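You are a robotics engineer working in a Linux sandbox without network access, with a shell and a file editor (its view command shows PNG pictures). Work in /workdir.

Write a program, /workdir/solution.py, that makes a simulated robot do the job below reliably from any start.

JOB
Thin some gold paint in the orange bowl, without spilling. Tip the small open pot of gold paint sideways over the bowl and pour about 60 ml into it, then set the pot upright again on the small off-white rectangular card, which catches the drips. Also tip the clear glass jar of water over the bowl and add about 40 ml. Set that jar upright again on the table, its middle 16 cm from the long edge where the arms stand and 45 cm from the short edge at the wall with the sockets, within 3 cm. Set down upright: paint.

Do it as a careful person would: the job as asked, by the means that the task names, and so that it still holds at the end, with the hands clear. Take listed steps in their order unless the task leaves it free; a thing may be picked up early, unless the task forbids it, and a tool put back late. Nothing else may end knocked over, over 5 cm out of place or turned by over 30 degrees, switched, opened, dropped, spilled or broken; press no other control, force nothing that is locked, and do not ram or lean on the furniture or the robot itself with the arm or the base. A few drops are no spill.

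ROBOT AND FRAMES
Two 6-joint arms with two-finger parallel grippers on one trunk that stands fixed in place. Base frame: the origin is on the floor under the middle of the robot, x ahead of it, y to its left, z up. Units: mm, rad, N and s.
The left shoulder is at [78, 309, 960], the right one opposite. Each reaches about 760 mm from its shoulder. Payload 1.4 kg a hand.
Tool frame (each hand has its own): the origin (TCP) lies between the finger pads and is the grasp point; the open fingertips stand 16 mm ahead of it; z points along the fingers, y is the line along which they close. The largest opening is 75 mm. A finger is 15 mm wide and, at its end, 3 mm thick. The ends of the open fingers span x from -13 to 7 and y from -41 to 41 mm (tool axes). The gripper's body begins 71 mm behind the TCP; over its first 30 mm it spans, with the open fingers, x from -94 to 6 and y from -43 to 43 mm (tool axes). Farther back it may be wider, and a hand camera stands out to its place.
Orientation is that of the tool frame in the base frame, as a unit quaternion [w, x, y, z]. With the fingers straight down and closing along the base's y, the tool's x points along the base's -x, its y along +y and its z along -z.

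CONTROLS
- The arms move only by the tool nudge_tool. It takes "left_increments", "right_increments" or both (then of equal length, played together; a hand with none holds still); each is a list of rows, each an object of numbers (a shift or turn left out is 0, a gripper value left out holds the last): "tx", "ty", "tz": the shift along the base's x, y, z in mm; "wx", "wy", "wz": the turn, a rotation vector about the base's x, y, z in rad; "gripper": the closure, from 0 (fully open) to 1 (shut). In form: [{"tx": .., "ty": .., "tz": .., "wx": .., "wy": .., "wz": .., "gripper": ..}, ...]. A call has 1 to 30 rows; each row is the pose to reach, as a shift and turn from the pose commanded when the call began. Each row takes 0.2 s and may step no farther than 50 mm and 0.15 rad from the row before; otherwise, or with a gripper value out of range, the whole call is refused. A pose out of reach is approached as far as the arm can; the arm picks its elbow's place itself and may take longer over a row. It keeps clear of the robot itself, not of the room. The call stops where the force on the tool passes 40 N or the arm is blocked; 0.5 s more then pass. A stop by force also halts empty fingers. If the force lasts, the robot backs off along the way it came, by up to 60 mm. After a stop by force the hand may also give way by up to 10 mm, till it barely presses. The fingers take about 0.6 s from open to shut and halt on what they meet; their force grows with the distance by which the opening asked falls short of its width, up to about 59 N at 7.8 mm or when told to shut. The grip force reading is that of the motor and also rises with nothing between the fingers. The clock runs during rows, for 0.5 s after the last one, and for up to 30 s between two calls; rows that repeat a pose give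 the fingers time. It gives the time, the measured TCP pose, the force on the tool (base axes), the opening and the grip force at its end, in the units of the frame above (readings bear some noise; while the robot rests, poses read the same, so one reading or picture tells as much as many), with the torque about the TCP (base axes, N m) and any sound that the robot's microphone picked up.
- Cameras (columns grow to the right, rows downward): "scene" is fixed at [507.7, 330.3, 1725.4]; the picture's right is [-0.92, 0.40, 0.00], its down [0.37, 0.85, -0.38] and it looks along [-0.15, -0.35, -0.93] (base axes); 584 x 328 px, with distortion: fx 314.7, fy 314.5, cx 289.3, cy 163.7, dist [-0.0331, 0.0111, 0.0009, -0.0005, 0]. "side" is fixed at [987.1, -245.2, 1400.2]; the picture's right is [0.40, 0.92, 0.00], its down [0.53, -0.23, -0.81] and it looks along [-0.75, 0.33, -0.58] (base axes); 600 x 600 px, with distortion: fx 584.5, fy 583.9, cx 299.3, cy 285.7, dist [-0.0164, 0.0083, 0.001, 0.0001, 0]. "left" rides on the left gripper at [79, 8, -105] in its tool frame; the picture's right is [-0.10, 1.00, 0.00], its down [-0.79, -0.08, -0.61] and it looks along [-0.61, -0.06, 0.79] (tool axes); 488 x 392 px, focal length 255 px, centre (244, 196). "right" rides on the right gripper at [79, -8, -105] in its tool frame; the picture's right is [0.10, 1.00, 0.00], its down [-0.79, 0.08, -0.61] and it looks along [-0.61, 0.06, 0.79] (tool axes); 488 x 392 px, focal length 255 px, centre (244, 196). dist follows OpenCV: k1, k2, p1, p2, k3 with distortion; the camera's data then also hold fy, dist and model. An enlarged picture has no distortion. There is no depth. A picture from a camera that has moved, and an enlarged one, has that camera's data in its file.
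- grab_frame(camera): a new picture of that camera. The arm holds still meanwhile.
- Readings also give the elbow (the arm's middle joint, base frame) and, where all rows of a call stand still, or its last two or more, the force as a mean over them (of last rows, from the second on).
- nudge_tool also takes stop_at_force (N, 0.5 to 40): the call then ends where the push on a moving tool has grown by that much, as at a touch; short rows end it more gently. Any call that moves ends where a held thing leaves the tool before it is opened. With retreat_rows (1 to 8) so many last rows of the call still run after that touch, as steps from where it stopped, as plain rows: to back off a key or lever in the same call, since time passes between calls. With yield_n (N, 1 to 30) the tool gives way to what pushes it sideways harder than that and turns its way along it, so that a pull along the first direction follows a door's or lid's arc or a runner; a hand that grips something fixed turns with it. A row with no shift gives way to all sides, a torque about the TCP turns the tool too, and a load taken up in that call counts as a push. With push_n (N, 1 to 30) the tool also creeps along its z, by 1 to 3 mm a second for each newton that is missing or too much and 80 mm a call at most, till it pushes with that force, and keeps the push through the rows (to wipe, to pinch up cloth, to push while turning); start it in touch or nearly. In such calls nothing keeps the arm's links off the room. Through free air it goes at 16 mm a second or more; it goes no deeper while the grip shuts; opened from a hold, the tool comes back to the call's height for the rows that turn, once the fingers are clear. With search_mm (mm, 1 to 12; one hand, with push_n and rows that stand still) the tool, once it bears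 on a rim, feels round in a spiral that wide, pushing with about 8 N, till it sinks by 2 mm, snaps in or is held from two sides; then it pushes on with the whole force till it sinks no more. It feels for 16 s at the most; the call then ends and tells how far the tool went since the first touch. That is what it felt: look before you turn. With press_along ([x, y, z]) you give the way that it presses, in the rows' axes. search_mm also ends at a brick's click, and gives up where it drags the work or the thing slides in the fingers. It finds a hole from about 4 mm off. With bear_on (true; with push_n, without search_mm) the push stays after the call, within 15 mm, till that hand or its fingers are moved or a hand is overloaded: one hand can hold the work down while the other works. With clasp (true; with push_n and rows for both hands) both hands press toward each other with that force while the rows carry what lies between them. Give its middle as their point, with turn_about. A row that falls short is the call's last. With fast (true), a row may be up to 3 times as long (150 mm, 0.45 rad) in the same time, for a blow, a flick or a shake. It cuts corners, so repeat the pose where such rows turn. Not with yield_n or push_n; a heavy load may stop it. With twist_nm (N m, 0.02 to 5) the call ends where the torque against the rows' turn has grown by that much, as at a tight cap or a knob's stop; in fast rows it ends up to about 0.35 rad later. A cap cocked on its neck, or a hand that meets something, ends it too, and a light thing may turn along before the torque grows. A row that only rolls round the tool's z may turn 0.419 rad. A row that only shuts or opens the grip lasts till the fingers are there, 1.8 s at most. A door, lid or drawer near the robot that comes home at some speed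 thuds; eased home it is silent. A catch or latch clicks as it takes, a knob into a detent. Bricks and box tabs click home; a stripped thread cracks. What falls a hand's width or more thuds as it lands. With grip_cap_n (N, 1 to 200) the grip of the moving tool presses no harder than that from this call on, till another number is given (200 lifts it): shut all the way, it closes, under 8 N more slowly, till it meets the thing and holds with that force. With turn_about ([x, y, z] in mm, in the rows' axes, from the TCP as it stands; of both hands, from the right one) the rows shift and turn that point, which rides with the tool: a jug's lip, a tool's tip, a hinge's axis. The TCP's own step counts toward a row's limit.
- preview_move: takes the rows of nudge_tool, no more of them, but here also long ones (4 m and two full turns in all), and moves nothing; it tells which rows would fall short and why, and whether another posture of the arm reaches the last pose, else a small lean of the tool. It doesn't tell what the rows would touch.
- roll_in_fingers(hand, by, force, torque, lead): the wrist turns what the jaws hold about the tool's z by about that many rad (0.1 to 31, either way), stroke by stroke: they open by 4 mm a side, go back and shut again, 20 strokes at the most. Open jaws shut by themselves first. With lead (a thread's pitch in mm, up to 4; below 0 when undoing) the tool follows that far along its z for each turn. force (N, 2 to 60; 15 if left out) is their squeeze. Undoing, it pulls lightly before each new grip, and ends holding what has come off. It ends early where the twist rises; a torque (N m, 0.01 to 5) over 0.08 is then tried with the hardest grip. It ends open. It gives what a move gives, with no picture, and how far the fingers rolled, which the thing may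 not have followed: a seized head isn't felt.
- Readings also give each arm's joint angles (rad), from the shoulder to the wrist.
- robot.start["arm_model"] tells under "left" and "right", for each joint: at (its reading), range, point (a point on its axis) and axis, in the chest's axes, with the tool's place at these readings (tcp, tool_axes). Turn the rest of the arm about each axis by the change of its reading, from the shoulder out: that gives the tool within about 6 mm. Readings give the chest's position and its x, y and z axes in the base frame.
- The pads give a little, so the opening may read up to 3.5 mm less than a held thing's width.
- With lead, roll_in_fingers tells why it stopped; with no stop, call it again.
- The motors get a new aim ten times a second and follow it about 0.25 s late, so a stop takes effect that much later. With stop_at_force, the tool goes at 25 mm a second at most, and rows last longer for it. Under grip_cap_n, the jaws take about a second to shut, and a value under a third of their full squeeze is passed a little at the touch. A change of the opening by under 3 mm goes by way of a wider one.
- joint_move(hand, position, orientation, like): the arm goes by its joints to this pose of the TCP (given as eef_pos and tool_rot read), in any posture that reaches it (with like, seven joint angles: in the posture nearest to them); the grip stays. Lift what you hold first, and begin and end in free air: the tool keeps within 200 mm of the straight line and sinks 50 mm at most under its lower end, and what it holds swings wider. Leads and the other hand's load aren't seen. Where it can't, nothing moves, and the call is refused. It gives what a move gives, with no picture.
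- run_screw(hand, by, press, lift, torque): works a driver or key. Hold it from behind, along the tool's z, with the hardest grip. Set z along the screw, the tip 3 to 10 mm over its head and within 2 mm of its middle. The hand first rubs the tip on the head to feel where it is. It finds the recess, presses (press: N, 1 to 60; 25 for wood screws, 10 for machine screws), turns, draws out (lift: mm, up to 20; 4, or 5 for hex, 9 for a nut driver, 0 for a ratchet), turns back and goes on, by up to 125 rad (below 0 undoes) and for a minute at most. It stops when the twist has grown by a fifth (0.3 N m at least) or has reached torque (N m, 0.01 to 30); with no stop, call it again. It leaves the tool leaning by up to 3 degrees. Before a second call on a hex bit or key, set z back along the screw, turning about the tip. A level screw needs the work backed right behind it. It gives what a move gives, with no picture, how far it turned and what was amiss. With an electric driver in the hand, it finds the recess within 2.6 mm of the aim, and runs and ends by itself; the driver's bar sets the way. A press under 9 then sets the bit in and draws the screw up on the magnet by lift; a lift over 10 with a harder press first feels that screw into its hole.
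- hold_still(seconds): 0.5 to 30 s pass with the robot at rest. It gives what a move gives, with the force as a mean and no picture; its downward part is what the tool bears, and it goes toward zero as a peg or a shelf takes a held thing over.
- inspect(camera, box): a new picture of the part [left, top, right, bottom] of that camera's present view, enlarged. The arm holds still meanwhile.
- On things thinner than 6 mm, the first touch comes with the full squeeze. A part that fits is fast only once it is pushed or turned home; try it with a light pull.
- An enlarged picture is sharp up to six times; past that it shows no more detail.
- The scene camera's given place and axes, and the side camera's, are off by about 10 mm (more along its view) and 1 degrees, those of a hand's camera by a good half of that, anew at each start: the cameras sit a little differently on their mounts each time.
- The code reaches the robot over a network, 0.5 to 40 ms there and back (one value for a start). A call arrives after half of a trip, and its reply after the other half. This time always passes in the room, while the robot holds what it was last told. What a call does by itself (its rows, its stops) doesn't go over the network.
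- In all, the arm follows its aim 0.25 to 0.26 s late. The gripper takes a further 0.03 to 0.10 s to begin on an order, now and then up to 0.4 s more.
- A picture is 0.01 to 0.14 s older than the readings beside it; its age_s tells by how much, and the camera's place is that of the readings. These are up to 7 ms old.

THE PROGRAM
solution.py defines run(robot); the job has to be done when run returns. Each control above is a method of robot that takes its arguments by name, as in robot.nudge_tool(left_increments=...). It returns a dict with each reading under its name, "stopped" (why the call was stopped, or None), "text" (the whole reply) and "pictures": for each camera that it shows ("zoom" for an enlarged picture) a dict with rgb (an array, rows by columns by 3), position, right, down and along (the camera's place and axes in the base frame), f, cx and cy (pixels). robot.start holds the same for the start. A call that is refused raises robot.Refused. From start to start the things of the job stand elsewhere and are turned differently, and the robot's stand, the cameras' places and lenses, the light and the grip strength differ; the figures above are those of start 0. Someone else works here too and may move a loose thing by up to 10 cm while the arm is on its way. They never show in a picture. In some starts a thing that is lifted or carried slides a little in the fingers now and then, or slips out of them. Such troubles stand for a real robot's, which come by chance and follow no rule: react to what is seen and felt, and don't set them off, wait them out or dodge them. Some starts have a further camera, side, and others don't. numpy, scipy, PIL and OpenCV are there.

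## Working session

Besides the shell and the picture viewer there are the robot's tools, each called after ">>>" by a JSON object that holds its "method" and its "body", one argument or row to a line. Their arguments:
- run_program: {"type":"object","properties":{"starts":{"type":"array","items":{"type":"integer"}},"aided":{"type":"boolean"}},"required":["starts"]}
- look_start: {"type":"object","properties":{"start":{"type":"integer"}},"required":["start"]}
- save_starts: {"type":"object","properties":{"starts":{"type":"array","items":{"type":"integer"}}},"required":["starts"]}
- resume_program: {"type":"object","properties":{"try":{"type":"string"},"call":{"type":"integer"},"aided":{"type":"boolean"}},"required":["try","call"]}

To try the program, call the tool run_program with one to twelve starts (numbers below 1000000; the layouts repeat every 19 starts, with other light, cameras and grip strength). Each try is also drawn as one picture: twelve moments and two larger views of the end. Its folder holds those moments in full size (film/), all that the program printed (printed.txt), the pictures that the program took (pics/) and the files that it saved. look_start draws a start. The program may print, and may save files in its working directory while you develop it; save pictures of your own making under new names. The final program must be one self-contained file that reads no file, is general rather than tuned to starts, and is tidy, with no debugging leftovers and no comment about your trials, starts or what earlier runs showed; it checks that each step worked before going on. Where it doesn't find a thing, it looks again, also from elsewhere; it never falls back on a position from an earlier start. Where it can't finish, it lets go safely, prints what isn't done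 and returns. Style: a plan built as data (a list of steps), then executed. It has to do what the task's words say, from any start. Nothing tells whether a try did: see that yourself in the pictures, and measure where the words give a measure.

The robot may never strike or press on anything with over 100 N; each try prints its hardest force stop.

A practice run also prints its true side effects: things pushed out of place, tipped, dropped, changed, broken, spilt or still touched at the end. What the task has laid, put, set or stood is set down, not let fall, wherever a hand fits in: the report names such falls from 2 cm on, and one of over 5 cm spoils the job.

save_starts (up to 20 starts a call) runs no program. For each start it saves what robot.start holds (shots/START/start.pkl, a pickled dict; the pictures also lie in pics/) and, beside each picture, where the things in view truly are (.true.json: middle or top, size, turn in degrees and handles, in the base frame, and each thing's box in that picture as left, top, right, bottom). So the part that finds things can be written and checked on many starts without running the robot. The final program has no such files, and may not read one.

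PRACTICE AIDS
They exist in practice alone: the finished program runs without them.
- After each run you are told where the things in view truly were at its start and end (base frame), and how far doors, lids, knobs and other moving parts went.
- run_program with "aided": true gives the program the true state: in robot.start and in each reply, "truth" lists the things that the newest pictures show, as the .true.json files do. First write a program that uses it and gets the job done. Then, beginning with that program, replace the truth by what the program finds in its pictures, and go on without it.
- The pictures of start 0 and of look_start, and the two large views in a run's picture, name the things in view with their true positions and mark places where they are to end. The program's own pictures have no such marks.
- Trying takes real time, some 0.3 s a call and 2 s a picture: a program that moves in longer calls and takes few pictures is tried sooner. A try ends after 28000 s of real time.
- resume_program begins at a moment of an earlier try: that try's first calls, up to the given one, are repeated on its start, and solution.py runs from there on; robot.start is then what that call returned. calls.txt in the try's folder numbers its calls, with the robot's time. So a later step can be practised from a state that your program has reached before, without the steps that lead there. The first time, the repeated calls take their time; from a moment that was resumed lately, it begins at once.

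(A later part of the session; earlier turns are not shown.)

View /workdir/runs/002_start12/pics/000_scene.png

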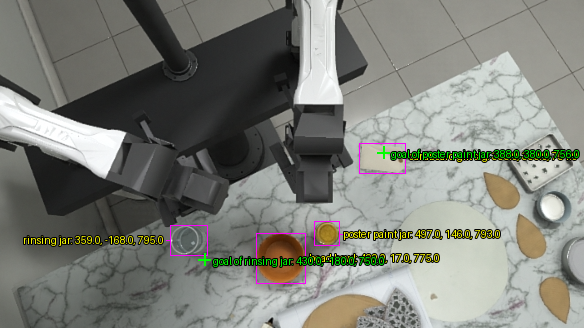

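```bash
mkdir -p /workdir/dev; cd /workdir/dev; cat > kin.py <<'EOF'
import numpy as np
from scipy.spatial.transform import Rotation as Rot
Z=np.array([0,0,1.])
def rot(v): return Rot.from_rotvec(np.asarray(v,float)).as_matrix()
def logr(R): return Rot.from_matrix(R).as_rotvec()
def quat_R(q): return Rot.from_quat([q[1],q[2],q[3],q[0]]).as_matrix()
def hand_R(az,pitch):
    return rot([0,0,az])@rot([0,-pitch,0])@np.diag([-1.,1,-1])
def axrot(a,t):
    K=np.array([[0,-a[2],a[1]],[a[2],0,-a[0]],[-a[1],a[0],0]])
    return np.eye(3)+np.sin(t)*K+(1-np.cos(t))*K@K
class Kin:
    def __init__(s,start,side):
        m=start['arm_model'][side]; idx=[0,1,3,4,5,6]
        C=np.array(start['chest axes']).T; c=np.array(start['chest position'])
        s.q0=np.array(m['at'])[idx]; s.lim=np.array(m['range'])[idx]
        s.P=np.array(m['point'])[idx]@C.T+c; s.A=np.array(m['axis'])[idx]@C.T
        s.A/=np.linalg.norm(s.A,axis=1)[:,None]
        s.p0=C@np.array(m['tcp'])+c; s.R0=C@np.array(m['tool_axes']).T
    def fk(s,q):
        R=np.eye(3); t=np.zeros(3); P=[];A=[]
        for i in range(6):
            P.append(R@s.P[i]+t); A.append(R@s.A[i])
            Ri=axrot(s.A[i],q[i]-s.q0[i]); t=t+R@(s.P[i]-Ri@s.P[i]); R=R@Ri
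        return R@s.p0+t,R@s.R0,np.array(P),np.array(A)
    def ik(s,p,R,q=None,n=60):
        q=s.q0.copy() if q is None else q.copy()
        for _ in range(n):
            pp,RR,P,A=s.fk(q)
            e=np.r_[p-pp,200*logr(R@RR.T)]
            if np.linalg.norm(e)<0.3: return q
            J=np.r_[np.cross(A,pp-P).T,200*A.T]
            d=np.linalg.solve(J.T@J+25*np.eye(6),J.T@e)
            d*=min(1,0.4/np.abs(d).max())
            q=np.clip(q+d,s.lim[:,0],s.lim[:,1])
        return None
EOF
python3 -c "
from kin import *
import pickle
np.set_printoptions(precision=2,suppress=True,linewidth=150)
s=pickle.load(open('../shots/0/start.pkl','rb'))
k=Kin(s,'right')
print(k.lim)
for r in (230,250,300,400,500,600,650):
  for ph in (30,40,45,50,55):
    out=[]
    for az in (0,30,60,90):
        q=k.ik(np.array([60+r,-300,800.]),hand_R(np.radians(az),np.radians(ph)))
        out.append('   --  ' if q is None else '%5.2f(%d)'%(np.minimum(q-k.lim[:,0],k.lim[:,1]-q).min(),np.minimum(q-k.lim[:,0],k.lim[:,1]-q).argmin()))
    print(r,ph,out)
"

```

```text
[[-2.58  3.02]
 [-1.54  2.06]
 [ 0.03  3.05]
 [-1.54  1.54]
 [ 0.03  3.11]
 [-2.06  2.06]]
230 30 [' 0.24(2)', ' 0.30(2)', ' 0.44(2)', ' 0.27(5)']
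230 40 [' 0.07(2)', ' 0.16(2)', ' 0.40(2)', ' 0.10(5)']
230 45 ['   --  ', ' 0.10(2)', ' 0.39(2)', ' 0.00(5)']
230 50 ['   --  ', ' 0.04(2)', ' 0.39(2)', '   --  ']
230 55 ['   --  ', '   --  ', ' 0.39(2)', '   --  ']
250 30 [' 0.32(2)', ' 0.37(2)', ' 0.51(2)', ' 0.28(5)']
250 40 [' 0.14(2)', ' 0.23(2)', ' 0.47(2)', ' 0.12(5)']
250 45 [' 0.06(2)', ' 0.17(2)', ' 0.45(2)', ' 0.03(5)']
250 50 ['   --  ', ' 0.10(2)', ' 0.45(2)', '   --  ']
250 55 ['   --  ', ' 0.05(2)', ' 0.45(2)', '   --  ']
300 30 [' 0.51(2)', ' 0.56(2)', ' 0.71(2)', ' 0.32(5)']
300 40 [' 0.33(2)', ' 0.42(2)', ' 0.65(2)', ' 0.18(5)']
300 45 [' 0.25(2)', ' 0.35(2)', ' 0.63(2)', ' 0.10(5)']
300 50 [' 0.17(2)', ' 0.28(2)', ' 0.61(2)', ' 0.01(5)']
300 55 [' 0.10(2)', ' 0.22(2)', ' 0.59(4)', '   --  ']
400 30 [' 0.94(2)', ' 1.00(2)', ' 0.97(5)', ' 0.36(5)']
400 40 [' 0.75(2)', ' 0.83(2)', ' 0.89(4)', ' 0.25(5)']
400 45 [' 0.66(2)', ' 0.75(2)', ' 0.80(4)', ' 0.19(5)']
400 50 [' 0.58(2)', ' 0.68(2)', ' 0.71(4)', ' 0.12(5)']
400 55 [' 0.50(2)', ' 0.62(2)', ' 0.62(4)', ' 0.04(5)']
500 30 [' 1.24(3)', ' 1.13(3)', ' 0.81(3)', ' 0.31(3)']
500 40 [' 1.23(2)', ' 1.16(4)', ' 0.90(4)', ' 0.21(3)']
500 45 [' 1.13(2)', ' 1.11(4)', ' 0.81(4)', ' 0.14(3)']
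500 50 [' 1.04(2)', ' 1.06(4)', ' 0.73(4)', ' 0.05(3)']
500 55 [' 0.95(2)', ' 1.01(4)', ' 0.64(4)', '   --  ']
600 30 [' 0.66(2)', ' 0.39(2)', '   --  ', '   --  ']
600 40 [' 1.05(1)', ' 0.97(2)', '   --  ', '   --  ']
600 45 [' 1.11(1)', ' 1.04(1)', '   --  ', '   --  ']
600 50 [' 1.14(1)', ' 1.07(4)', ' 0.52(2)', '   --  ']
600 55 [' 1.16(1)', ' 1.03(4)', ' 0.66(4)', '   --  ']
650 30 ['   --  ', '   --  ', '   --  ', '   --  ']
650 40 [' 0.47(2)', '   --  ', '   --  ', '   --  ']
650 45 [' 0.81(2)', ' 0.48(2)', '   --  ', '   --  ']
650 50 [' 0.94(1)', ' 0.77(2)', '   --  ', '   --  ']
650 55 [' 0.98(1)', ' 0.89(1)', '   --  ', '   --  ']
```

```bash
cd /workdir; cat dev/kin.py > solution.py; cat >> solution.py <<'EOF'

import pickle, time
np.set_printoptions(precision=2,suppress=True,linewidth=150)
class Bot:
    def __init__(s,robot):
        s.r=robot; s.last=robot.start; s.log=[]
    def pose(s,side): return np.array(s.last[side+'_eef_pos']),quat_R(s.last[side+'_tool_rot'])
    def move(s,side,p,R,grip=None,step=30,astep=0.1,**kw):
        p0,R0=s.pose(side); d=np.array(p)-p0; w=logr(R@R0.T)
        n=int(max(1,np.ceil(np.linalg.norm(d)/step),np.ceil(np.linalg.norm(w)/astep)))
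        rows=[]
        for i in range(1,n+1):
            f=i/n; row=dict(zip(('tx','ty','tz','wx','wy','wz'),map(float,np.r_[d*f,w*f])))
            if grip is not None: row['gripper']=grip
            rows.append(row)
        t=time.time()
        s.last=s.r.nudge_tool(**{side+'_increments':rows},**kw)
        p1,R1=s.pose(side)
        print('move',side,p1,'err',p1-p,np.degrees(logr(R1@R.T)),s.last['stopped'],list(s.last['pictures']),time.time()-t)
        return s.last
    def pic(s,cam,box=None,tag=''):
        r=s.r.grab_frame(camera=cam) if box is None else s.r.inspect(camera=cam,box=[int(b) for b in box])
        s.log.append((tag,cam,box,r,s.last.get('truth')))
        return r
def run(robot):
    b=Bot(robot)
    T={t['name']:t for t in robot.start['truth']}
    print(robot.start['truth'])
    import json
    side=robot.start['pictures']['side']
    for n in ('poster paint jar','rinsing jar','bead bowl'):
        c=np.array(T[n]['centre'])-side['position']
        u=side['cx']+side['f']*c@side['right']/(c@side['along']); v=side['cy']+side['f']*c@side['down']/(c@side['along'])
        r=b.pic('side',[u-55,v-55,u+55,v+55],n)
    print(r['text']); print({k:(v.shape if k=='rgb' else v) for k,v in r['pictures']['zoom'].items()}); print(r.keys())
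    for side,n,base,az in (('left','poster paint jar',(60,300),None),('right','rinsing jar',(60,-300),None)):
        c=np.array(T[n]['centre']); az=np.arctan2(c[1]-base[1],c[0]-base[0])
        R=hand_R(az,np.radians(45))
        p=np.array([c[0],c[1],805.])
        b.move(side,p+[0,0,150]-R[:,2]*20,R)
        print(b.last['text'])
        b.pic(side,tag='above')
        b.move(side,p-R[:,2]*80,R)
        b.move(side,p-R[:,2]*80,R)
        b.pic(side,tag='pre')
        r=b.pic(side,[144,0,344,200],tag='pre')
        print({k:(v.shape if k=='rgb' else v) for k,v in r['pictures']['zoom'].items()})
        b.pic('side')
        b.pic('scene')
    pickle.dump(b.log,open('log.pkl','wb'))
EOF
```

```text
(no output)
```

>>> {"method": "run_program", "body": {
  "starts": [0],
  "aided": true
}}

```text
start 0: the program ran to its end; ended at 10 s after 19 calls; force stops 0; side effects: none; picture: runs/003_start0/film.png
truly, at the start (base frame, mm): poster paint jar middle [506.0, 75.0, 793.0], turned 27.0 degrees; bead bowl middle [372.0, -78.0, 775.0], turned 0.0 degrees; cardboard gift tag middle [535.0, 270.0, 751.0], turned -113.0 degrees; rinsing jar middle [373.0, -270.0, 795.0], turned -104.0 degrees; craft table front top [445.0, 20.0, 750.0], turned -90.0 degrees; lid middle [380.0, 170.0, 757.0], turned -90.0 degrees
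truly, at the end (base frame, mm): poster paint jar middle [506.0, 75.0, 793.0], turned 27.0 degrees; bead bowl middle [372.0, -78.0, 775.0], turned 0.0 degrees; cardboard gift tag middle [535.0, 270.0, 751.0], turned -113.0 degrees; rinsing jar middle [373.0, -270.0, 795.0], turned -104.0 degrees; craft table front top [445.0, 20.0, 750.0], turned -90.0 degrees; lid middle [380.0, 170.0, 757.0], turned -90.0 degrees; narrow mirror petal middle [806.0, 90.0, 757.0], turned -90.0 degrees; scalloped mirror petal middle [808.0, 116.0, 766.0], turned -90.0 degrees; cream board disc middle [752.0, 305.0, 751.0], turned -90.0 degrees; scalloped mirror petal middle [822.0, 103.0, 761.0], turned -90.0 degrees; glue gun stand middle [693.0, -193.0, 766.0], turned to -0.0 degrees (shut 0.0, open 135.0); crushed mirror petal middle [824.0, 44.0, 769.0], turned -90.0 degrees; glue gun middle [731.0, -254.0, 778.0], turned 124.0 degrees; scalloped mirror petal middle [834.0, -35.0, 761.0], turned -90.0 degrees; glue gun trigger middle [739.0, -267.0, 794.0], turned to -0.0 degrees (shut 0.0, open 16.0); cardboard disc middle [845.0, -24.0, 753.0], turned -90.0 degrees
truly, parts that move: glue gun stand turns from 0 (shut) to 135 (open) degrees: -0 at the start, -0 to -0 on the way, -0 at the end; glue gun trigger turns from 0 (shut) to 16 (open) degrees: -0 at the start, -0 to -0 on the way, -0 at the end
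6
left_eef_pos: [488.7, 84.2, 968.2]
left_tool_rot: [0.366, 0.214, 0.901, -0.089]
left_force: [-5.2, 3.5, -0.6]
left_ft_torque: [0.03, 0.07, -0.01]
left_finger_gap: 75.0
left_grasp_force: 0.0
left_joint angles: [0.464, 0.288, 0.0, 1.689, 0.389, 1.567, 0.0]
left_elbow: [144.6, 257.7, 1213.5]
right_eef_pos: [285.4, -172.2, 1011.6]
right_tool_rot: [0.003, 0.002, 1.0, 0.005]
right_force: [0.7, -0.2, 0.2]
right_ft_torque: [-0.05, 0.03, 0.01]
right_finger_gap: 75.1
right_grasp_force: 0.0
right_joint angles: [0.44, 0.096, 0.0, 1.599, 1.438, 1.564, 0.442]
right_elbow: [102.7, -280.7, 1224.1]
left joints allow a turn about the tool's z of: [2.094, -2.094]
chest position: [0.1, -0.2, 960.0]
chest axes: [[1.0, 0.0, 0.0], [0.0, 1.0, 0.0], [0.0, 0.0, 1.0]]
move left [461.9  97.7 869.1] err [ 6.41 -2.78  7.53] [-0.54 -0.99 -0.02] None [] 1.43068265914917
move left [455.  101.1 860. ] err [-0.49  0.62 -1.57] [ 0.15 -0.1   0.07] None [] 1.1597239971160889
{'position': array([342. , 166. , 877.9]), 'right': array([0.51, 0.86, 0.07]), 'down': array([ 0.07, -0.13,  0.99]), 'along': array([ 0.86, -0.5 , -0.13]), 'f': 499.8, 'cx': 244.0, 'cy': 384.2, 'age_s': 0.039, 'rgb': (392, 488, 3)}
move right [ 359.1 -270.2  969.6] err [0.18 1.15 0.46] [-0.36  0.38 -0.16] None [] 3.2392876148223877
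time_s: 7.9
left_eef_pos: [454.9, 101.1, 860.0]
left_tool_rot: [0.373, 0.214, 0.899, -0.087]
left_force: [0.9, 0.8, 1.0]
left_ft_torque: [0.03, 0.06, -0.03]
left_finger_gap: 75.0
left_grasp_force: 0.0
left_joint angles: [0.468, 0.311, 0.0, 2.138, -0.093, 1.573, -0.002]
left_elbow: [149.5, 256.8, 1212.1]
right_eef_pos: [359.1, -270.2, 969.6]
right_tool_rot: [0.379, -0.044, 0.924, 0.015]
right_force: [4.6, 0.7, 2.7]
right_ft_torque: [-0.02, 0.07, 0.05]
right_finger_gap: 75.1
right_grasp_force: 0.1
right_joint angles: [0.105, -0.419, 0.0, 2.346, 0.436, 1.583, 0.003]
right_elbow: [-26.5, -308.3, 1199.2]
right joints allow a turn about the tool's z of: [2.094, -2.094]
chest position: [0.1, -0.2, 960.0]
chest axes: [[1.0, 0.0, 0.0], [0.0, 1.0, 0.0], [0.0, 0.0, 1.0]]
move right [ 318.5 -276.8  864.6] err [ 1.81 -1.4   3.03] [ 0.41 -0.67 -0.11] None [] 1.4853746891021729
move right [ 315.6 -275.4  859.5] err [-1.09 -0.   -2.07] [0.19 0.04 0.06] None [] 0.9374210834503174
{'position': array([ 186.9, -295.8,  877. ]), 'right': array([-0.17,  0.98, -0.07]), 'down': array([0.12, 0.09, 0.99]), 'along': array([ 0.98,  0.16, -0.13]), 'f': 499.8, 'cx': 244.0, 'cy': 384.2, 'age_s': 0.04, 'rgb': (392, 488, 3)}
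```

```bash
cd /workdir/runs/003_start0; ls . pics film; head -c 2500 printed.txt; cat calls.txt; cat > /workdir/dev/mont.py <<'EOF'
import sys
from PIL import Image, ImageDraw
def mont(files,out,cols=3,w=400):
    ims=[Image.open(f).convert('RGB') for f in files]
    ims=[im.resize((w,int(im.height*w/im.width)),Image.LANCZOS) for im in ims]
    rows=[ims[i:i+cols] for i in range(0,len(ims),cols)]
    H=sum(max(i.height for i in r) for r in rows)
    W=Image.new('RGB',(w*cols,H)); y=0; k=0; d=ImageDraw.Draw(W)
    for r in rows:
        for j,im in enumerate(r):
            W.paste(im,(j*w,y)); d.text((j*w+3,y+2),'/'.join(files[k].split('/')[-3:]).replace('/pics',''),fill=(255,0,255)); k+=1
        y+=max(i.height for i in r)
    W.save(out)
if __name__=='__main__':
    mont(sys.argv[3:],'/workdir/m.png',int(sys.argv[1]),int(sys.argv[2]))
EOF
python3 /workdir/dev/mont.py 3 500 $(ls pics/*.png | grep -v 000_ | head -6)
```

```text
.:
calls.txt
film
film.png
log.pkl
pics
printed.txt
solution.py

film:
00_0s.png
01_0s.png
02_6s.png
03_6s.png
04_6s.png
05_6s.png
06_6s.png
07_10s.png
08_10s.png
09_10s.png
10_10s.png
11_10s.png

pics:
000_left.json
000_left.png
000_right.json
000_right.png
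000_scene.json
000_scene.png
000_side.json
000_side.png
001_zoom.json
001_zoom.png
002_zoom.json
002_zoom.png
003_zoom.json
003_zoom.png
005_left.json
005_left.png
009_left.json
009_left.png
010_zoom.json
010_zoom.png
011_side.json
011_side.png
012_scene.json
012_scene.png
014_right.json
014_right.png
017_right.json
017_right.png
018_zoom.json
018_zoom.png
019_side.json
019_side.png
020_scene.json
020_scene.png
[{'name': 'poster paint jar', 'centre': [506.0, 75.0, 793.0], 'size': [60.0, 60.0, 86.0], 'yaw': 27.0, 'tilt': 0, 'foot_top_z': [750.0, 836.0]}, {'name': 'bead bowl', 'centre': [372.0, -78.0, 775.0], 'size': [120.0, 117.0, 51.0], 'yaw': 0.0, 'tilt': 0, 'foot_top_z': [750.0, 801.0]}, {'name': 'cardboard gift tag', 'centre': [535.0, 270.0, 751.0], 'size': [120.0, 72.0, 3.0], 'yaw': -113.0, 'tilt': 0, 'foot_top_z': [750.0, 753.0]}, {'name': 'rinsing jar', 'centre': [373.0, -270.0, 795.0], 'size': [72.0, 71.0, 90.0], 'yaw': -104.0, 'tilt': 0, 'foot_top_z': [750.0, 840.0]}, {'name': 'craft table front', 'top': [445.0, 20.0, 750.0], 'size': [1200.0, 230.0], 'yaw': -90.0}, {'name': 'lid', 'centre': [380.0, 170.0, 757.0], 'size': [51.0, 51.0, 15.0], 'yaw': -90.0, 'tilt': 0, 'foot_top_z': [750.0, 765.0]}]
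5.45 times; it has an f, cx and cy of its own
{'position': array([ 987.1, -245.2, 1400.2]), 'right': array([0.4 , 0.92, 0.  ]), 'down': array([ 0.53, -0.23, -0.81]), 'along': array([-0.75,  0.33, -0.58]), 'f': 3183.0, 'cx': 639.6, 'cy': -220.0, 'age_s': 0.037, 'rgb': (600, 600, 3)}
dict_keys(['stopped', 'text', '5.45 times; it has an f, cx and cy of its own', 'truth', 'pictures'])
move left [488.7  84.2 968.2] err [-4.67  2.83 -0.94] [ 0.14  0.75 -0.04] None [] 3.7100446224212646
time_s: 3.6
left_eef_pos: [488.7, 84.2, 968.2]
left_tool_rot: [0.366, 0.214, 0.901, -0.089]
left_force: [-5.2, 3.5, -0.6]
left_ft_torque: [0.03, 0.07, -0.01]
left_finger_gap: 75.0
left_grasp_force: 0.0
left_joint angles: [0.464, 0.288, 0.0, 1.689, 0.389, 1.567, 0.0]
left_elbow: [144.6, 257.7, 1213.5]
right_eef_pos: [285.4, -172.2, 1011.6]
right_tool_rot: [0.003, 0.002, 1.0, 0.005]
right_force: [0.7, -0.2, 0.2]
right_ft_torque: [-0.05, 0.03, 0.01]
right_finger_gap: 75.1
right_grasp_force: 0.0
right_joint angles: [0.44, 0.096, 0.0, 1.599, 1.438, 1.564, 0.442]
right_elbow: [102.7, -280.7, 1224.1]
left joints allow a turn about the tool's z of: [2.094, -2.094]
chest position: [0.1, -0.2, 960.0]
chest axes: [[1.0, 0.0, 0.0], [0.0, 1.0, 0.0], [0.0, 0.0, 1.0]]
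move left [461.9  97.7 869.1] err [ 6.41 -2.78  7.53] [-0.54 -0.99 -0.02] None [] 1.43068265914917
move left [455.  101.1 860. ] err [-0.49  0.62 -1.57] [ 0.15 -0.1   0.07] None [] 1.1597239971160889
{'position': array([342. , 166. , 877.9]), 'right': array([0.51, 0.86, 0.07]), 'down': array([ 0.07, -0.13,  0.99]), 'along': array([ 0.86, -0.5 , -0.13]), 'f': 499.8, 'cx': 244.0, 'cy': 384.2, 'age_s': 0.039, 'rgb': (392, 488, 3)}
move right 1 0.2 s inspect
2 0.2 s inspect
3 0.3 s inspect
4 3.6 s nudge_tool
5 3.6 s grab_frame
6 4.9 s nudge_tool
7 5.7 s nudge_tool
8 5.7 s grab_frame
9 5.7 s inspect
10 5.7 s grab_frame
11 5.8 s grab_frame
12 7.9 s nudge_tool
13 7.9 s grab_frame
14 9.2 s nudge_tool
15 9.9 s nudge_tool
16 9.9 s grab_frame
17 9.9 s inspect
18 10.0 s grab_frame
19 10.0 s grab_frame
```

View /workdir/m.png

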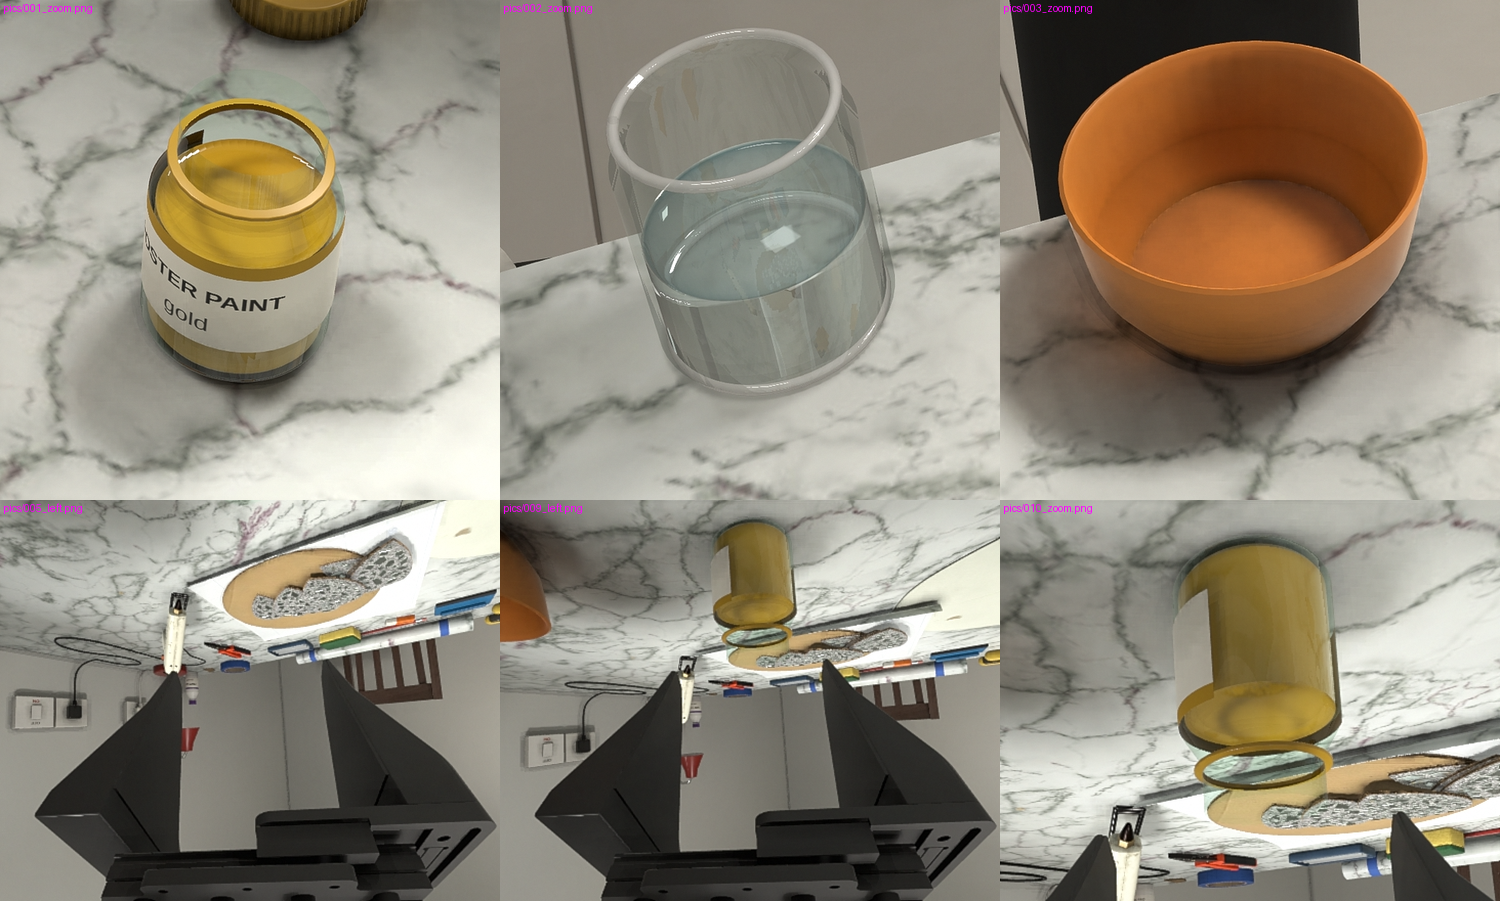

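```bash
cd /workdir/runs/003_start0; python3 /workdir/dev/mont.py 3 560 pics/011_side.png pics/019_side.png pics/020_scene.png pics/014_right.png pics/017_right.png pics/018_zoom.png
```

```text
(no output)
```

View /workdir/m.png

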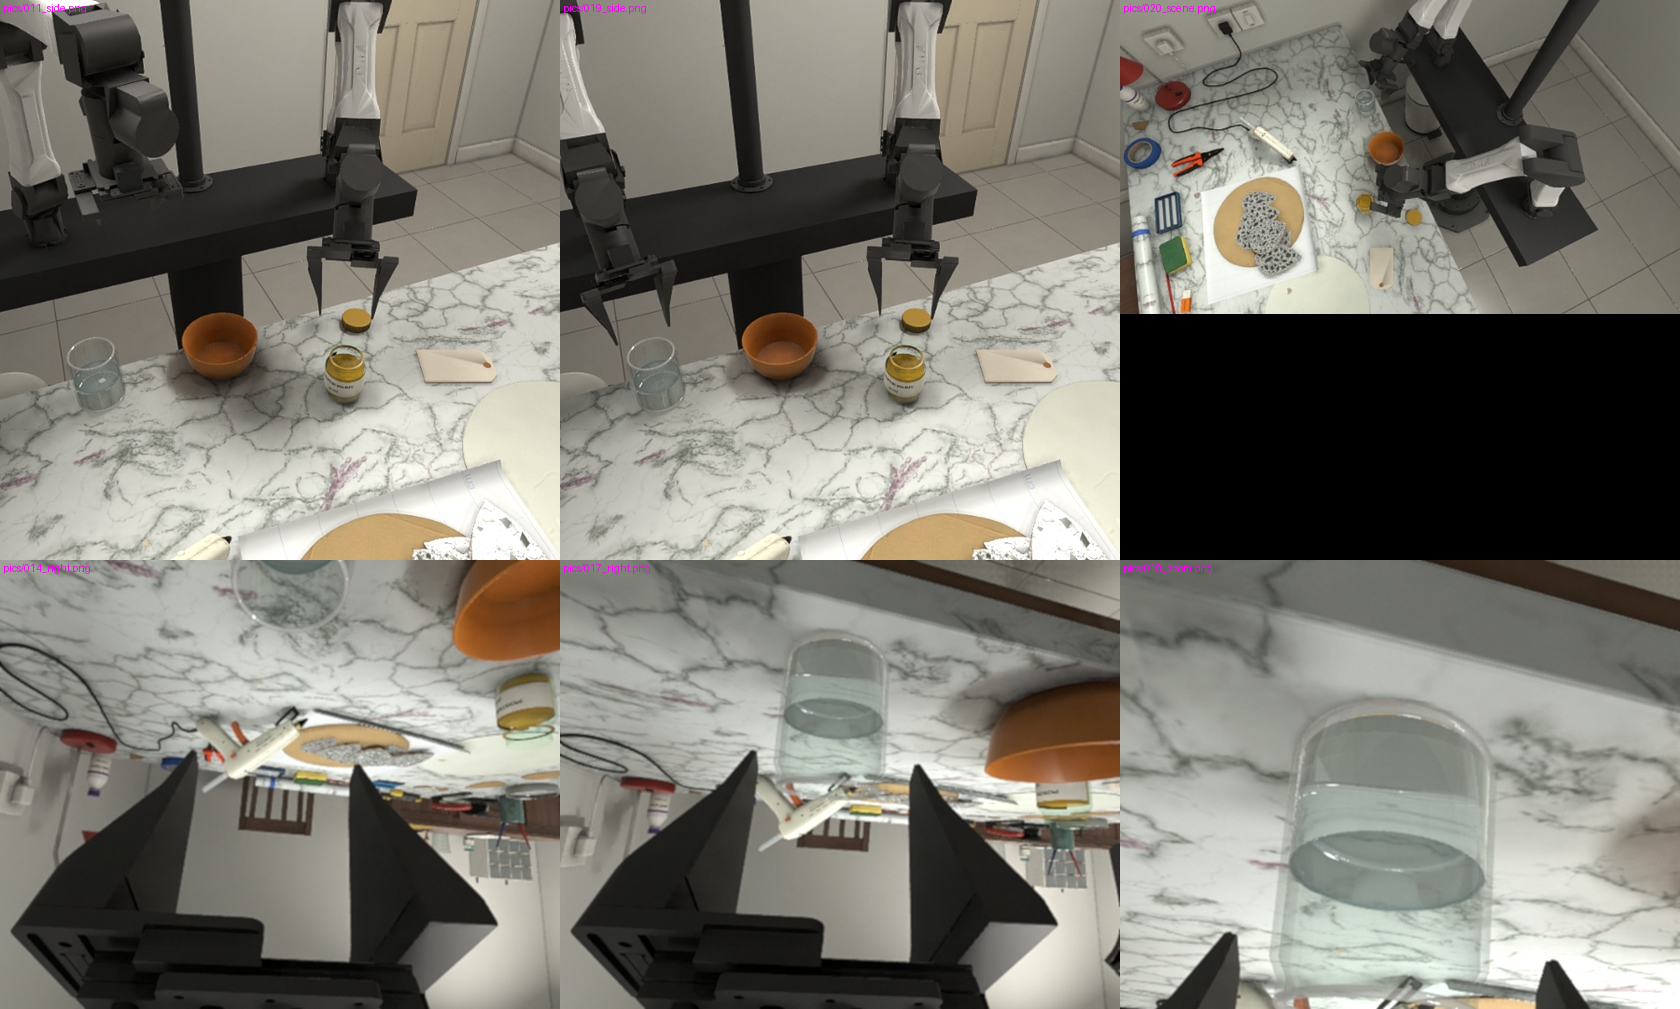

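```bash
cd /workdir/dev; python3 -c "
from kin import *
import pickle
np.set_printoptions(precision=2,suppress=True,linewidth=200)
s=pickle.load(open('../shots/0/start.pkl','rb'))
k=Kin(s,'right')
for ph in (48,):
 for r in (330,480,650):
  for beta in (30,45,60,75,90):
    out=[]
    for az in range(-75,76,15):
        R0=hand_R(np.radians(az),np.radians(ph)); a=np.radians(az+beta); d=np.array([np.cos(a),np.sin(a),0]); ax=np.cross(Z,d)
        lip=np.array([60+r,-300,850.])-15*d; off=22*d+40*Z
        q=None; m=9
        for th in (0,20,40,60,75,90):
            T=rot(ax*np.radians(th)); p=lip-T@off+Z*max(0,50-th)*0.6
            q=k.ik(p,T@R0,q)
            if q is None: m=-1; break
            mm=np.minimum(q-k.lim[:,0],k.lim[:,1]-q)
            if mm.min()<m: m=mm.min(); j=mm.argmin()
        out.append('   --   ' if m<0 else '%5.2f(%d)'%(m,j))
    print(ph,r,beta,''.join(out))
"

```

```text
48 330 30    --      --      --      --      --    0.03(3) 0.23(3) 0.46(2) 0.65(2) 0.68(5) 0.31(5)
48 330 45    --      --      --      --      --    0.25(3) 0.36(2) 0.50(2) 0.56(2) 0.40(2) 0.23(5)
48 330 60    --      --      --      --    0.19(3) 0.31(2) 0.37(4) 0.43(2) 0.27(2) 0.18(2) 0.14(5)
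48 330 75    --      --      --      --    0.18(4) 0.22(4) 0.21(3)   --      --      --      --   
48 330 90    --      --      --      --      --      --      --      --      --      --      --   
48 480 30    --      --      --      --      --      --      --    0.10(3) 0.62(3) 0.72(4) 0.39(5)
48 480 45    --      --      --      --      --      --    0.37(3) 0.54(4) 0.66(4) 0.41(5) 0.18(5)
48 480 60    --      --      --      --      --    0.35(4) 0.42(4) 0.62(4) 0.43(5) 0.27(5) 0.13(5)
48 480 75    --      --      --      --    0.16(4) 0.32(4) 0.55(3) 0.36(3) 0.26(3) 0.23(3) 0.23(5)
48 480 90    --      --      --    0.01(4) 0.17(3) 0.07(3)   --      --      --      --      --   
48 650 30    --      --      --      --      --      --      --      --      --      --      --   
48 650 45    --      --      --      --      --      --      --      --      --      --      --   
48 650 60    --      --      --      --      --      --      --    0.46(2)   --      --      --   
48 650 75    --      --      --      --      --    0.38(4) 0.55(5)   --      --      --      --   
48 650 90    --      --      --      --    0.35(4) 0.49(5) 0.49(5)   --      --      --      --   
```

```bash
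cd /workdir/dev; cat > cam.py <<'EOF'
import numpy as np, cv2, json
class Cam:
    def __init__(s,d):
        s.p=np.array(d['position'],float); R=np.array([d['right'],d['down'],d['along']],float).T
        U,_,V=np.linalg.svd(R); s.R=U@V
        s.K=np.array([[d['f'],0,d['cx']],[0,d.get('fy',d['f']),d['cy']],[0,0,1.]]); s.D=np.array(d.get('dist',np.zeros(5)),float)
        s.rgb=d.get('rgb')
    def proj(s,X):
        X=np.asarray(X,float); c=(X.reshape(-1,3)-s.p)@s.R
        x=c[:,0]/c[:,2]; y=c[:,1]/c[:,2]; r2=x*x+y*y; k1,k2,p1,p2,k3=s.D
        g=1+r2*(k1+r2*(k2+r2*k3))
        xd=x*g+2*p1*x*y+p2*(r2+2*x*x); yd=y*g+p1*(r2+2*y*y)+2*p2*x*y
        return np.stack([s.K[0,0]*xd+s.K[0,2],s.K[1,1]*yd+s.K[1,2]],-1).reshape(X.shape[:-1]+(2,))
    def ray(s,uv):
        uv=np.asarray(uv,float); n=cv2.undistortPoints(uv.reshape(-1,1,2),s.K,s.D).reshape(-1,2)
        return (np.c_[n,np.ones(len(n))]@s.R.T).reshape(uv.shape[:-1]+(3,))
    def on(s,uv,z):
        d=s.ray(uv); return s.p+d*((z-s.p[2])/d[...,2:3])
def load(f):
    d=json.load(open(f.replace('.png','.json'))); d['rgb']=cv2.imread(f)[...,::-1].copy(); return Cam(d)
def circle(c,r,n=72):
    t=np.linspace(0,2*np.pi,n,endpoint=False); return np.array(c,float)+r*np.c_[np.cos(t),np.sin(t),0*t]
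def draw(im,uv,col=(255,0,0)):
    for u,v in np.asarray(uv).reshape(-1,2):
        if abs(u)<5000 and abs(v)<5000: cv2.circle(im,(int(round(u*16)),int(round(v*16))),12,col,-1,cv2.LINE_AA,4)
def save(f,im): cv2.imwrite(f,im[...,::-1])
EOF
python3 -c "
from cam import *
import mont
fs=[]
for n in ('001_zoom','002_zoom','003_zoom','009_left','010_zoom','018_zoom'):
    c=load(f'../runs/003_start0/pics/{n}.png'); im=c.rgb.copy()
    for x,y,r,z in ((506,75,30,750),(506,75,22,836),(373,-270,36,750),(373,-270,33,840),(372,-78,59,801)):
        draw(im,c.proj(circle([x,y,z],r)))
    save(f'/tmp/{n}.png',im); fs.append(f'/tmp/{n}.png')
mont.mont(fs,'/workdir/m.png',3,480)
"

```

```text
(no output)
```

View /workdir/m.png

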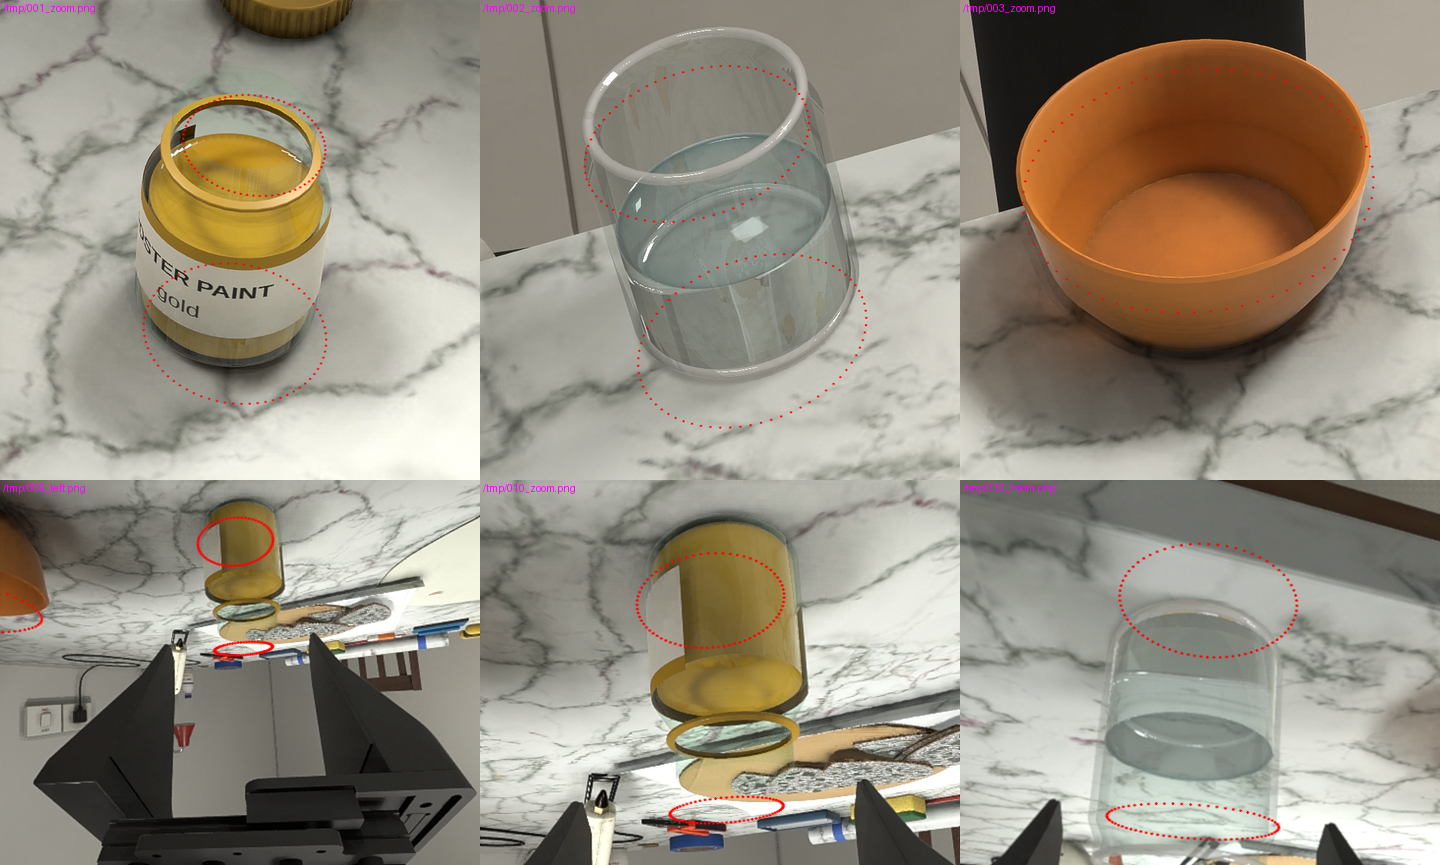

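>>> {"method": "save_starts", "body": {
  "starts": [19,20,21,22,23,24,25,26,27,28,29,30,31,32,33,34,35,36,37]
}}

```text
shots/19: start.pkl, pics/000_scene.true.json, pics/000_right.true.json, pics/000_left.true.json, pics/000_side.true.json
shots/20: start.pkl, pics/000_scene.true.json, pics/000_right.true.json, pics/000_left.true.json, pics/000_side.true.json
shots/21: start.pkl, pics/000_scene.true.json, pics/000_right.true.json, pics/000_left.true.json, pics/000_side.true.json
shots/22: start.pkl, pics/000_scene.true.json, pics/000_right.true.json, pics/000_left.true.json, pics/000_side.true.json
shots/23: start.pkl, pics/000_scene.true.json, pics/000_right.true.json, pics/000_left.true.json, pics/000_side.true.json
shots/24: start.pkl, pics/000_scene.true.json, pics/000_right.true.json, pics/000_left.true.json, pics/000_side.true.json
shots/25: start.pkl, pics/000_scene.true.json, pics/000_right.true.json, pics/000_left.true.json, pics/000_side.true.json
shots/26: start.pkl, pics/000_scene.true.json, pics/000_right.true.json, pics/000_left.true.json, pics/000_side.true.json
shots/27: start.pkl, pics/000_scene.true.json, pics/000_right.true.json, pics/000_left.true.json, pics/000_side.true.json
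shots/28: start.pkl, pics/000_scene.true.json, pics/000_right.true.json, pics/000_left.true.json, pics/000_side.true.json
shots/29: start.pkl, pics/000_scene.true.json, pics/000_right.true.json, pics/000_left.true.json, pics/000_side.true.json
shots/30: start.pkl, pics/000_scene.true.json, pics/000_right.true.json, pics/000_left.true.json, pics/000_side.true.json
shots/31: start.pkl, pics/000_scene.true.json, pics/000_right.true.json, pics/000_left.true.json, pics/000_side.true.json
shots/32: start.pkl, pics/000_scene.true.json, pics/000_right.true.json, pics/000_left.true.json, pics/000_side.true.json
shots/33: start.pkl, pics/000_scene.true.json, pics/000_right.true.json, pics/000_left.true.json, pics/000_side.true.json
shots/34: start.pkl, pics/000_scene.true.json, pics/000_right.true.json, pics/000_left.true.json, pics/000_side.true.json
shots/35: start.pkl, pics/000_scene.true.json, pics/000_right.true.json, pics/000_left.true.json, pics/000_side.true.json
shots/36: start.pkl, pics/000_scene.true.json, pics/000_right.true.json, pics/000_left.true.json, pics/000_side.true.json
shots/37: start.pkl, pics/000_scene.true.json, pics/000_right.true.json, pics/000_left.true.json, pics/000_side.true.json
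```

```bash
cd /workdir/dev; python3 -c "
import pickle, json, numpy as np, glob
from cam import *
np.set_printoptions(precision=2,suppress=True,linewidth=200)
for j in range(19):
  for i in (j,j+19):
    s=pickle.load(open(f'../shots/{i}/start.pkl','rb'))
    seen={}
    for f in glob.glob(f'../shots/{i}/pics/*.true.json'):
        for t in json.load(open(f))['things']: seen[t['name']]=t
    tab=np.array(seen['craft table front']['top']); c=Cam(s['pictures']['scene'])
    ys=np.arange(-750,751,10.); 
    uv=c.proj(np.c_[0*ys+tab[0]-50,ys+tab[1],0*ys+750]); ok=(uv[:,0]>0)&(uv[:,0]<584)&(uv[:,1]>0)&(uv[:,1]<328)
    xs=np.arange(-125,600,10.); uv=c.proj(np.c_[xs+tab[0],0*xs+tab[1]-100,0*xs+750]); ok2=(uv[:,0]>0)&(uv[:,0]<584)&(uv[:,1]>0)&(uv[:,1]<328)
    print(i,'side' in s['pictures'],c.p.round(),s['pictures']['scene']['f'],s['pictures']['scene']['rgb'].shape[:2],'tab',tab[:2],'y seen',ys[ok].min(),ys[ok].max(),'x seen',xs[ok2].max(),'bowl',seen['bead bowl']['centre'][:2],seen['poster paint jar']['centre'][:2],s['pictures']['left']['f'])
"

```

```text
0 True [ 508.  330. 1725.] 314.7 (328, 584) tab [445.  20.] y seen -750.0 460.0 x seen 595.0 bowl [372.0, -78.0] [506.0, 75.0] 255.0
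19 True [ 646.  168. 1725.] 343.8 (328, 584) tab [445.  20.] y seen -750.0 670.0 x seen 425.0 bowl [372.0, -78.0] [506.0, 75.0] 255.0
1 True [ 548.  191. 1710.] 333.3 (328, 584) tab [495.  70.] y seen -750.0 370.0 x seen 595.0 bowl [535.0, -65.0] [568.0, 73.0] 255.0
20 True [ 558.  167. 1714.] 334.3 (328, 584) tab [495.  70.] y seen -750.0 390.0 x seen 565.0 bowl [535.0, -65.0] [568.0, 73.0] 255.0
2 True [ 577.   65. 2088.] 425.6 (328, 584) tab [395.  70.] y seen -750.0 750.0 x seen 325.0 bowl [396.0, -10.0] [446.0, 144.0] 255.0
21 True [ 414.  233. 1760.] 307.2 (328, 584) tab [395.  70.] y seen -750.0 500.0 x seen 595.0 bowl [396.0, -10.0] [446.0, 144.0] 255.0
3 True [ 625.   29. 2118.] 425.6 (328, 584) tab [445.  20.] y seen -750.0 750.0 x seen 395.0 bowl [514.0, -149.0] [504.0, 88.0] 255.0
22 True [ 529.  165. 1777.] 328.3 (328, 584) tab [445.  20.] y seen -750.0 540.0 x seen 595.0 bowl [514.0, -149.0] [504.0, 88.0] 255.0
4 True [ 441. -236. 2108.] 387.8 (328, 584) tab [445.  20.] y seen -500.0 750.0 x seen 595.0 bowl [472.0, -87.0] [394.0, 49.0] 255.0
23 True [ 597.  171. 1744.] 363.0 (328, 584) tab [445.  20.] y seen -750.0 440.0 x seen 405.0 bowl [472.0, -87.0] [394.0, 49.0] 255.0
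5 True [ 413.  -33. 1804.] 354.2 (328, 584) tab [395.  70.] y seen -670.0 750.0 x seen 445.0 bowl [433.0, -28.0] [450.0, 100.0] 255.0
24 True [ 538.   94. 1781.] 425.6 (328, 584) tab [395.  70.] y seen -750.0 690.0 x seen 325.0 bowl [433.0, -28.0] [450.0, 100.0] 255.0
6 True [ 547.  196. 1749.] 364.1 (328, 584) tab [395.  70.] y seen -750.0 450.0 x seen 415.0 bowl [487.0, -78.0] [517.0, 79.0] 255.0
25 True [ 543. -194. 1724.] 373.9 (328, 584) tab [395.  70.] y seen -700.0 750.0 x seen 365.0 bowl [487.0, -78.0] [517.0, 79.0] 255.0
7 True [ 516. -216. 2101.] 425.6 (328, 584) tab [395.  20.] y seen -680.0 750.0 x seen 585.0 bowl [351.0, -91.0] [512.0, -27.0] 255.0
26 True [ 531. -308. 2098.] 425.6 (328, 584) tab [395.  20.] y seen -690.0 630.0 x seen 595.0 bowl [351.0, -91.0] [512.0, -27.0] 255.0
8 True [ 372.  217. 1729.] 332.7 (328, 584) tab [395.  70.] y seen -750.0 380.0 x seen 595.0 bowl [325.0, -58.0] [471.0, 97.0] 255.0
27 True [ 409.  178. 2089.] 425.6 (328, 584) tab [395.  70.] y seen -750.0 450.0 x seen 595.0 bowl [325.0, -58.0] [471.0, 97.0] 255.0
9 True [ 468.  198. 1795.] 342.6 (328, 584) tab [495.  70.] y seen -750.0 360.0 x seen 595.0 bowl [469.0, -35.0] [614.0, 76.0] 255.0
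28 True [ 544. -220. 1738.] 405.2 (328, 584) tab [495.  70.] y seen -580.0 540.0 x seen 515.0 bowl [469.0, -35.0] [614.0, 76.0] 255.0
10 True [ 336. -104. 1787.] 360.8 (328, 584) tab [445.  70.] y seen -540.0 540.0 x seen 595.0 bowl [455.0, -57.0] [490.0, 86.0] 255.0
29 True [ 448.  -21. 1795.] 381.0 (328, 584) tab [445.  70.] y seen -730.0 750.0 x seen 335.0 bowl [455.0, -57.0] [490.0, 86.0] 255.0
11 True [ 368. -246. 2115.] 392.4 (328, 584) tab [395.  70.] y seen -510.0 720.0 x seen 595.0 bowl [482.0, -56.0] [434.0, 92.0] 255.0
30 True [ 142.  335. 1743.] 346.1 (328, 584) tab [395.  70.] y seen -750.0 410.0 x seen 595.0 bowl [482.0, -56.0] [434.0, 92.0] 255.0
12 True [ 462.   54. 1775.] 378.1 (328, 584) tab [395. 120.] y seen -750.0 750.0 x seen 315.0 bowl [499.0, 17.0] [497.0, 146.0] 255.0
31 True [ 272.  245. 2127.] 412.3 (328, 584) tab [395. 120.] y seen -670.0 450.0 x seen 595.0 bowl [499.0, 17.0] [497.0, 146.0] 255.0
13 True [ 615.  -21. 1740.] 425.6 (328, 584) tab [445.  70.] y seen -700.0 750.0 x seen 195.0 bowl [421.0, -65.0] [393.0, 129.0] 255.0
32 True [ 424.   31. 2137.] 425.6 (328, 584) tab [445.  70.] y seen -750.0 750.0 x seen 485.0 bowl [421.0, -65.0] [393.0, 129.0] 255.0
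14 True [ 511.   28. 2101.] 425.6 (328, 584) tab [395. 120.] y seen -750.0 750.0 x seen 405.0 bowl [441.0, 29.0] [428.0, 214.0] 255.0
33 True [ 415.   70. 1763.] 425.6 (328, 584) tab [395. 120.] y seen -730.0 680.0 x seen 255.0 bowl [441.0, 29.0] [428.0, 214.0] 255.0
15 True [ 483.   84. 1777.] 369.7 (328, 584) tab [445.  20.] y seen -750.0 590.0 x seen 415.0 bowl [512.0, -87.0] [512.0, 52.0] 255.0
34 True [ 481.  245. 1758.] 358.5 (328, 584) tab [445.  20.] y seen -750.0 390.0 x seen 595.0 bowl [512.0, -87.0] [512.0, 52.0] 255.0
16 True [ 590.  221. 1752.] 356.2 (328, 584) tab [445.  70.] y seen -750.0 380.0 x seen 455.0 bowl [570.0, -58.0] [470.0, 69.0] 255.0
35 True [ 602.  -75. 1762.] 425.6 (328, 584) tab [445.  70.] y seen -750.0 630.0 x seen 295.0 bowl [570.0, -58.0] [470.0, 69.0] 255.0
17 True [ 584.  230. 1744.] 396.4 (328, 584) tab [445.  70.] y seen -750.0 410.0 x seen 435.0 bowl [460.0, -16.0] [523.0, 133.0] 255.0
36 True [ 478.  294. 1751.] 364.8 (328, 584) tab [445.  70.] y seen -750.0 360.0 x seen 595.0 bowl [460.0, -16.0] [523.0, 133.0] 255.0
18 True [ 444. -287. 1720.] 334.5 (328, 584) tab [495.  70.] y seen -460.0 710.0 x seen 595.0 bowl [604.0, -28.0] [456.0, 44.0] 255.0
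37 True [ 621.   68. 1760.] 425.6 (328, 584) tab [495.  70.] y seen -750.0 670.0 x seen 275.0 bowl [604.0, -28.0] [456.0, 44.0] 255.0
```

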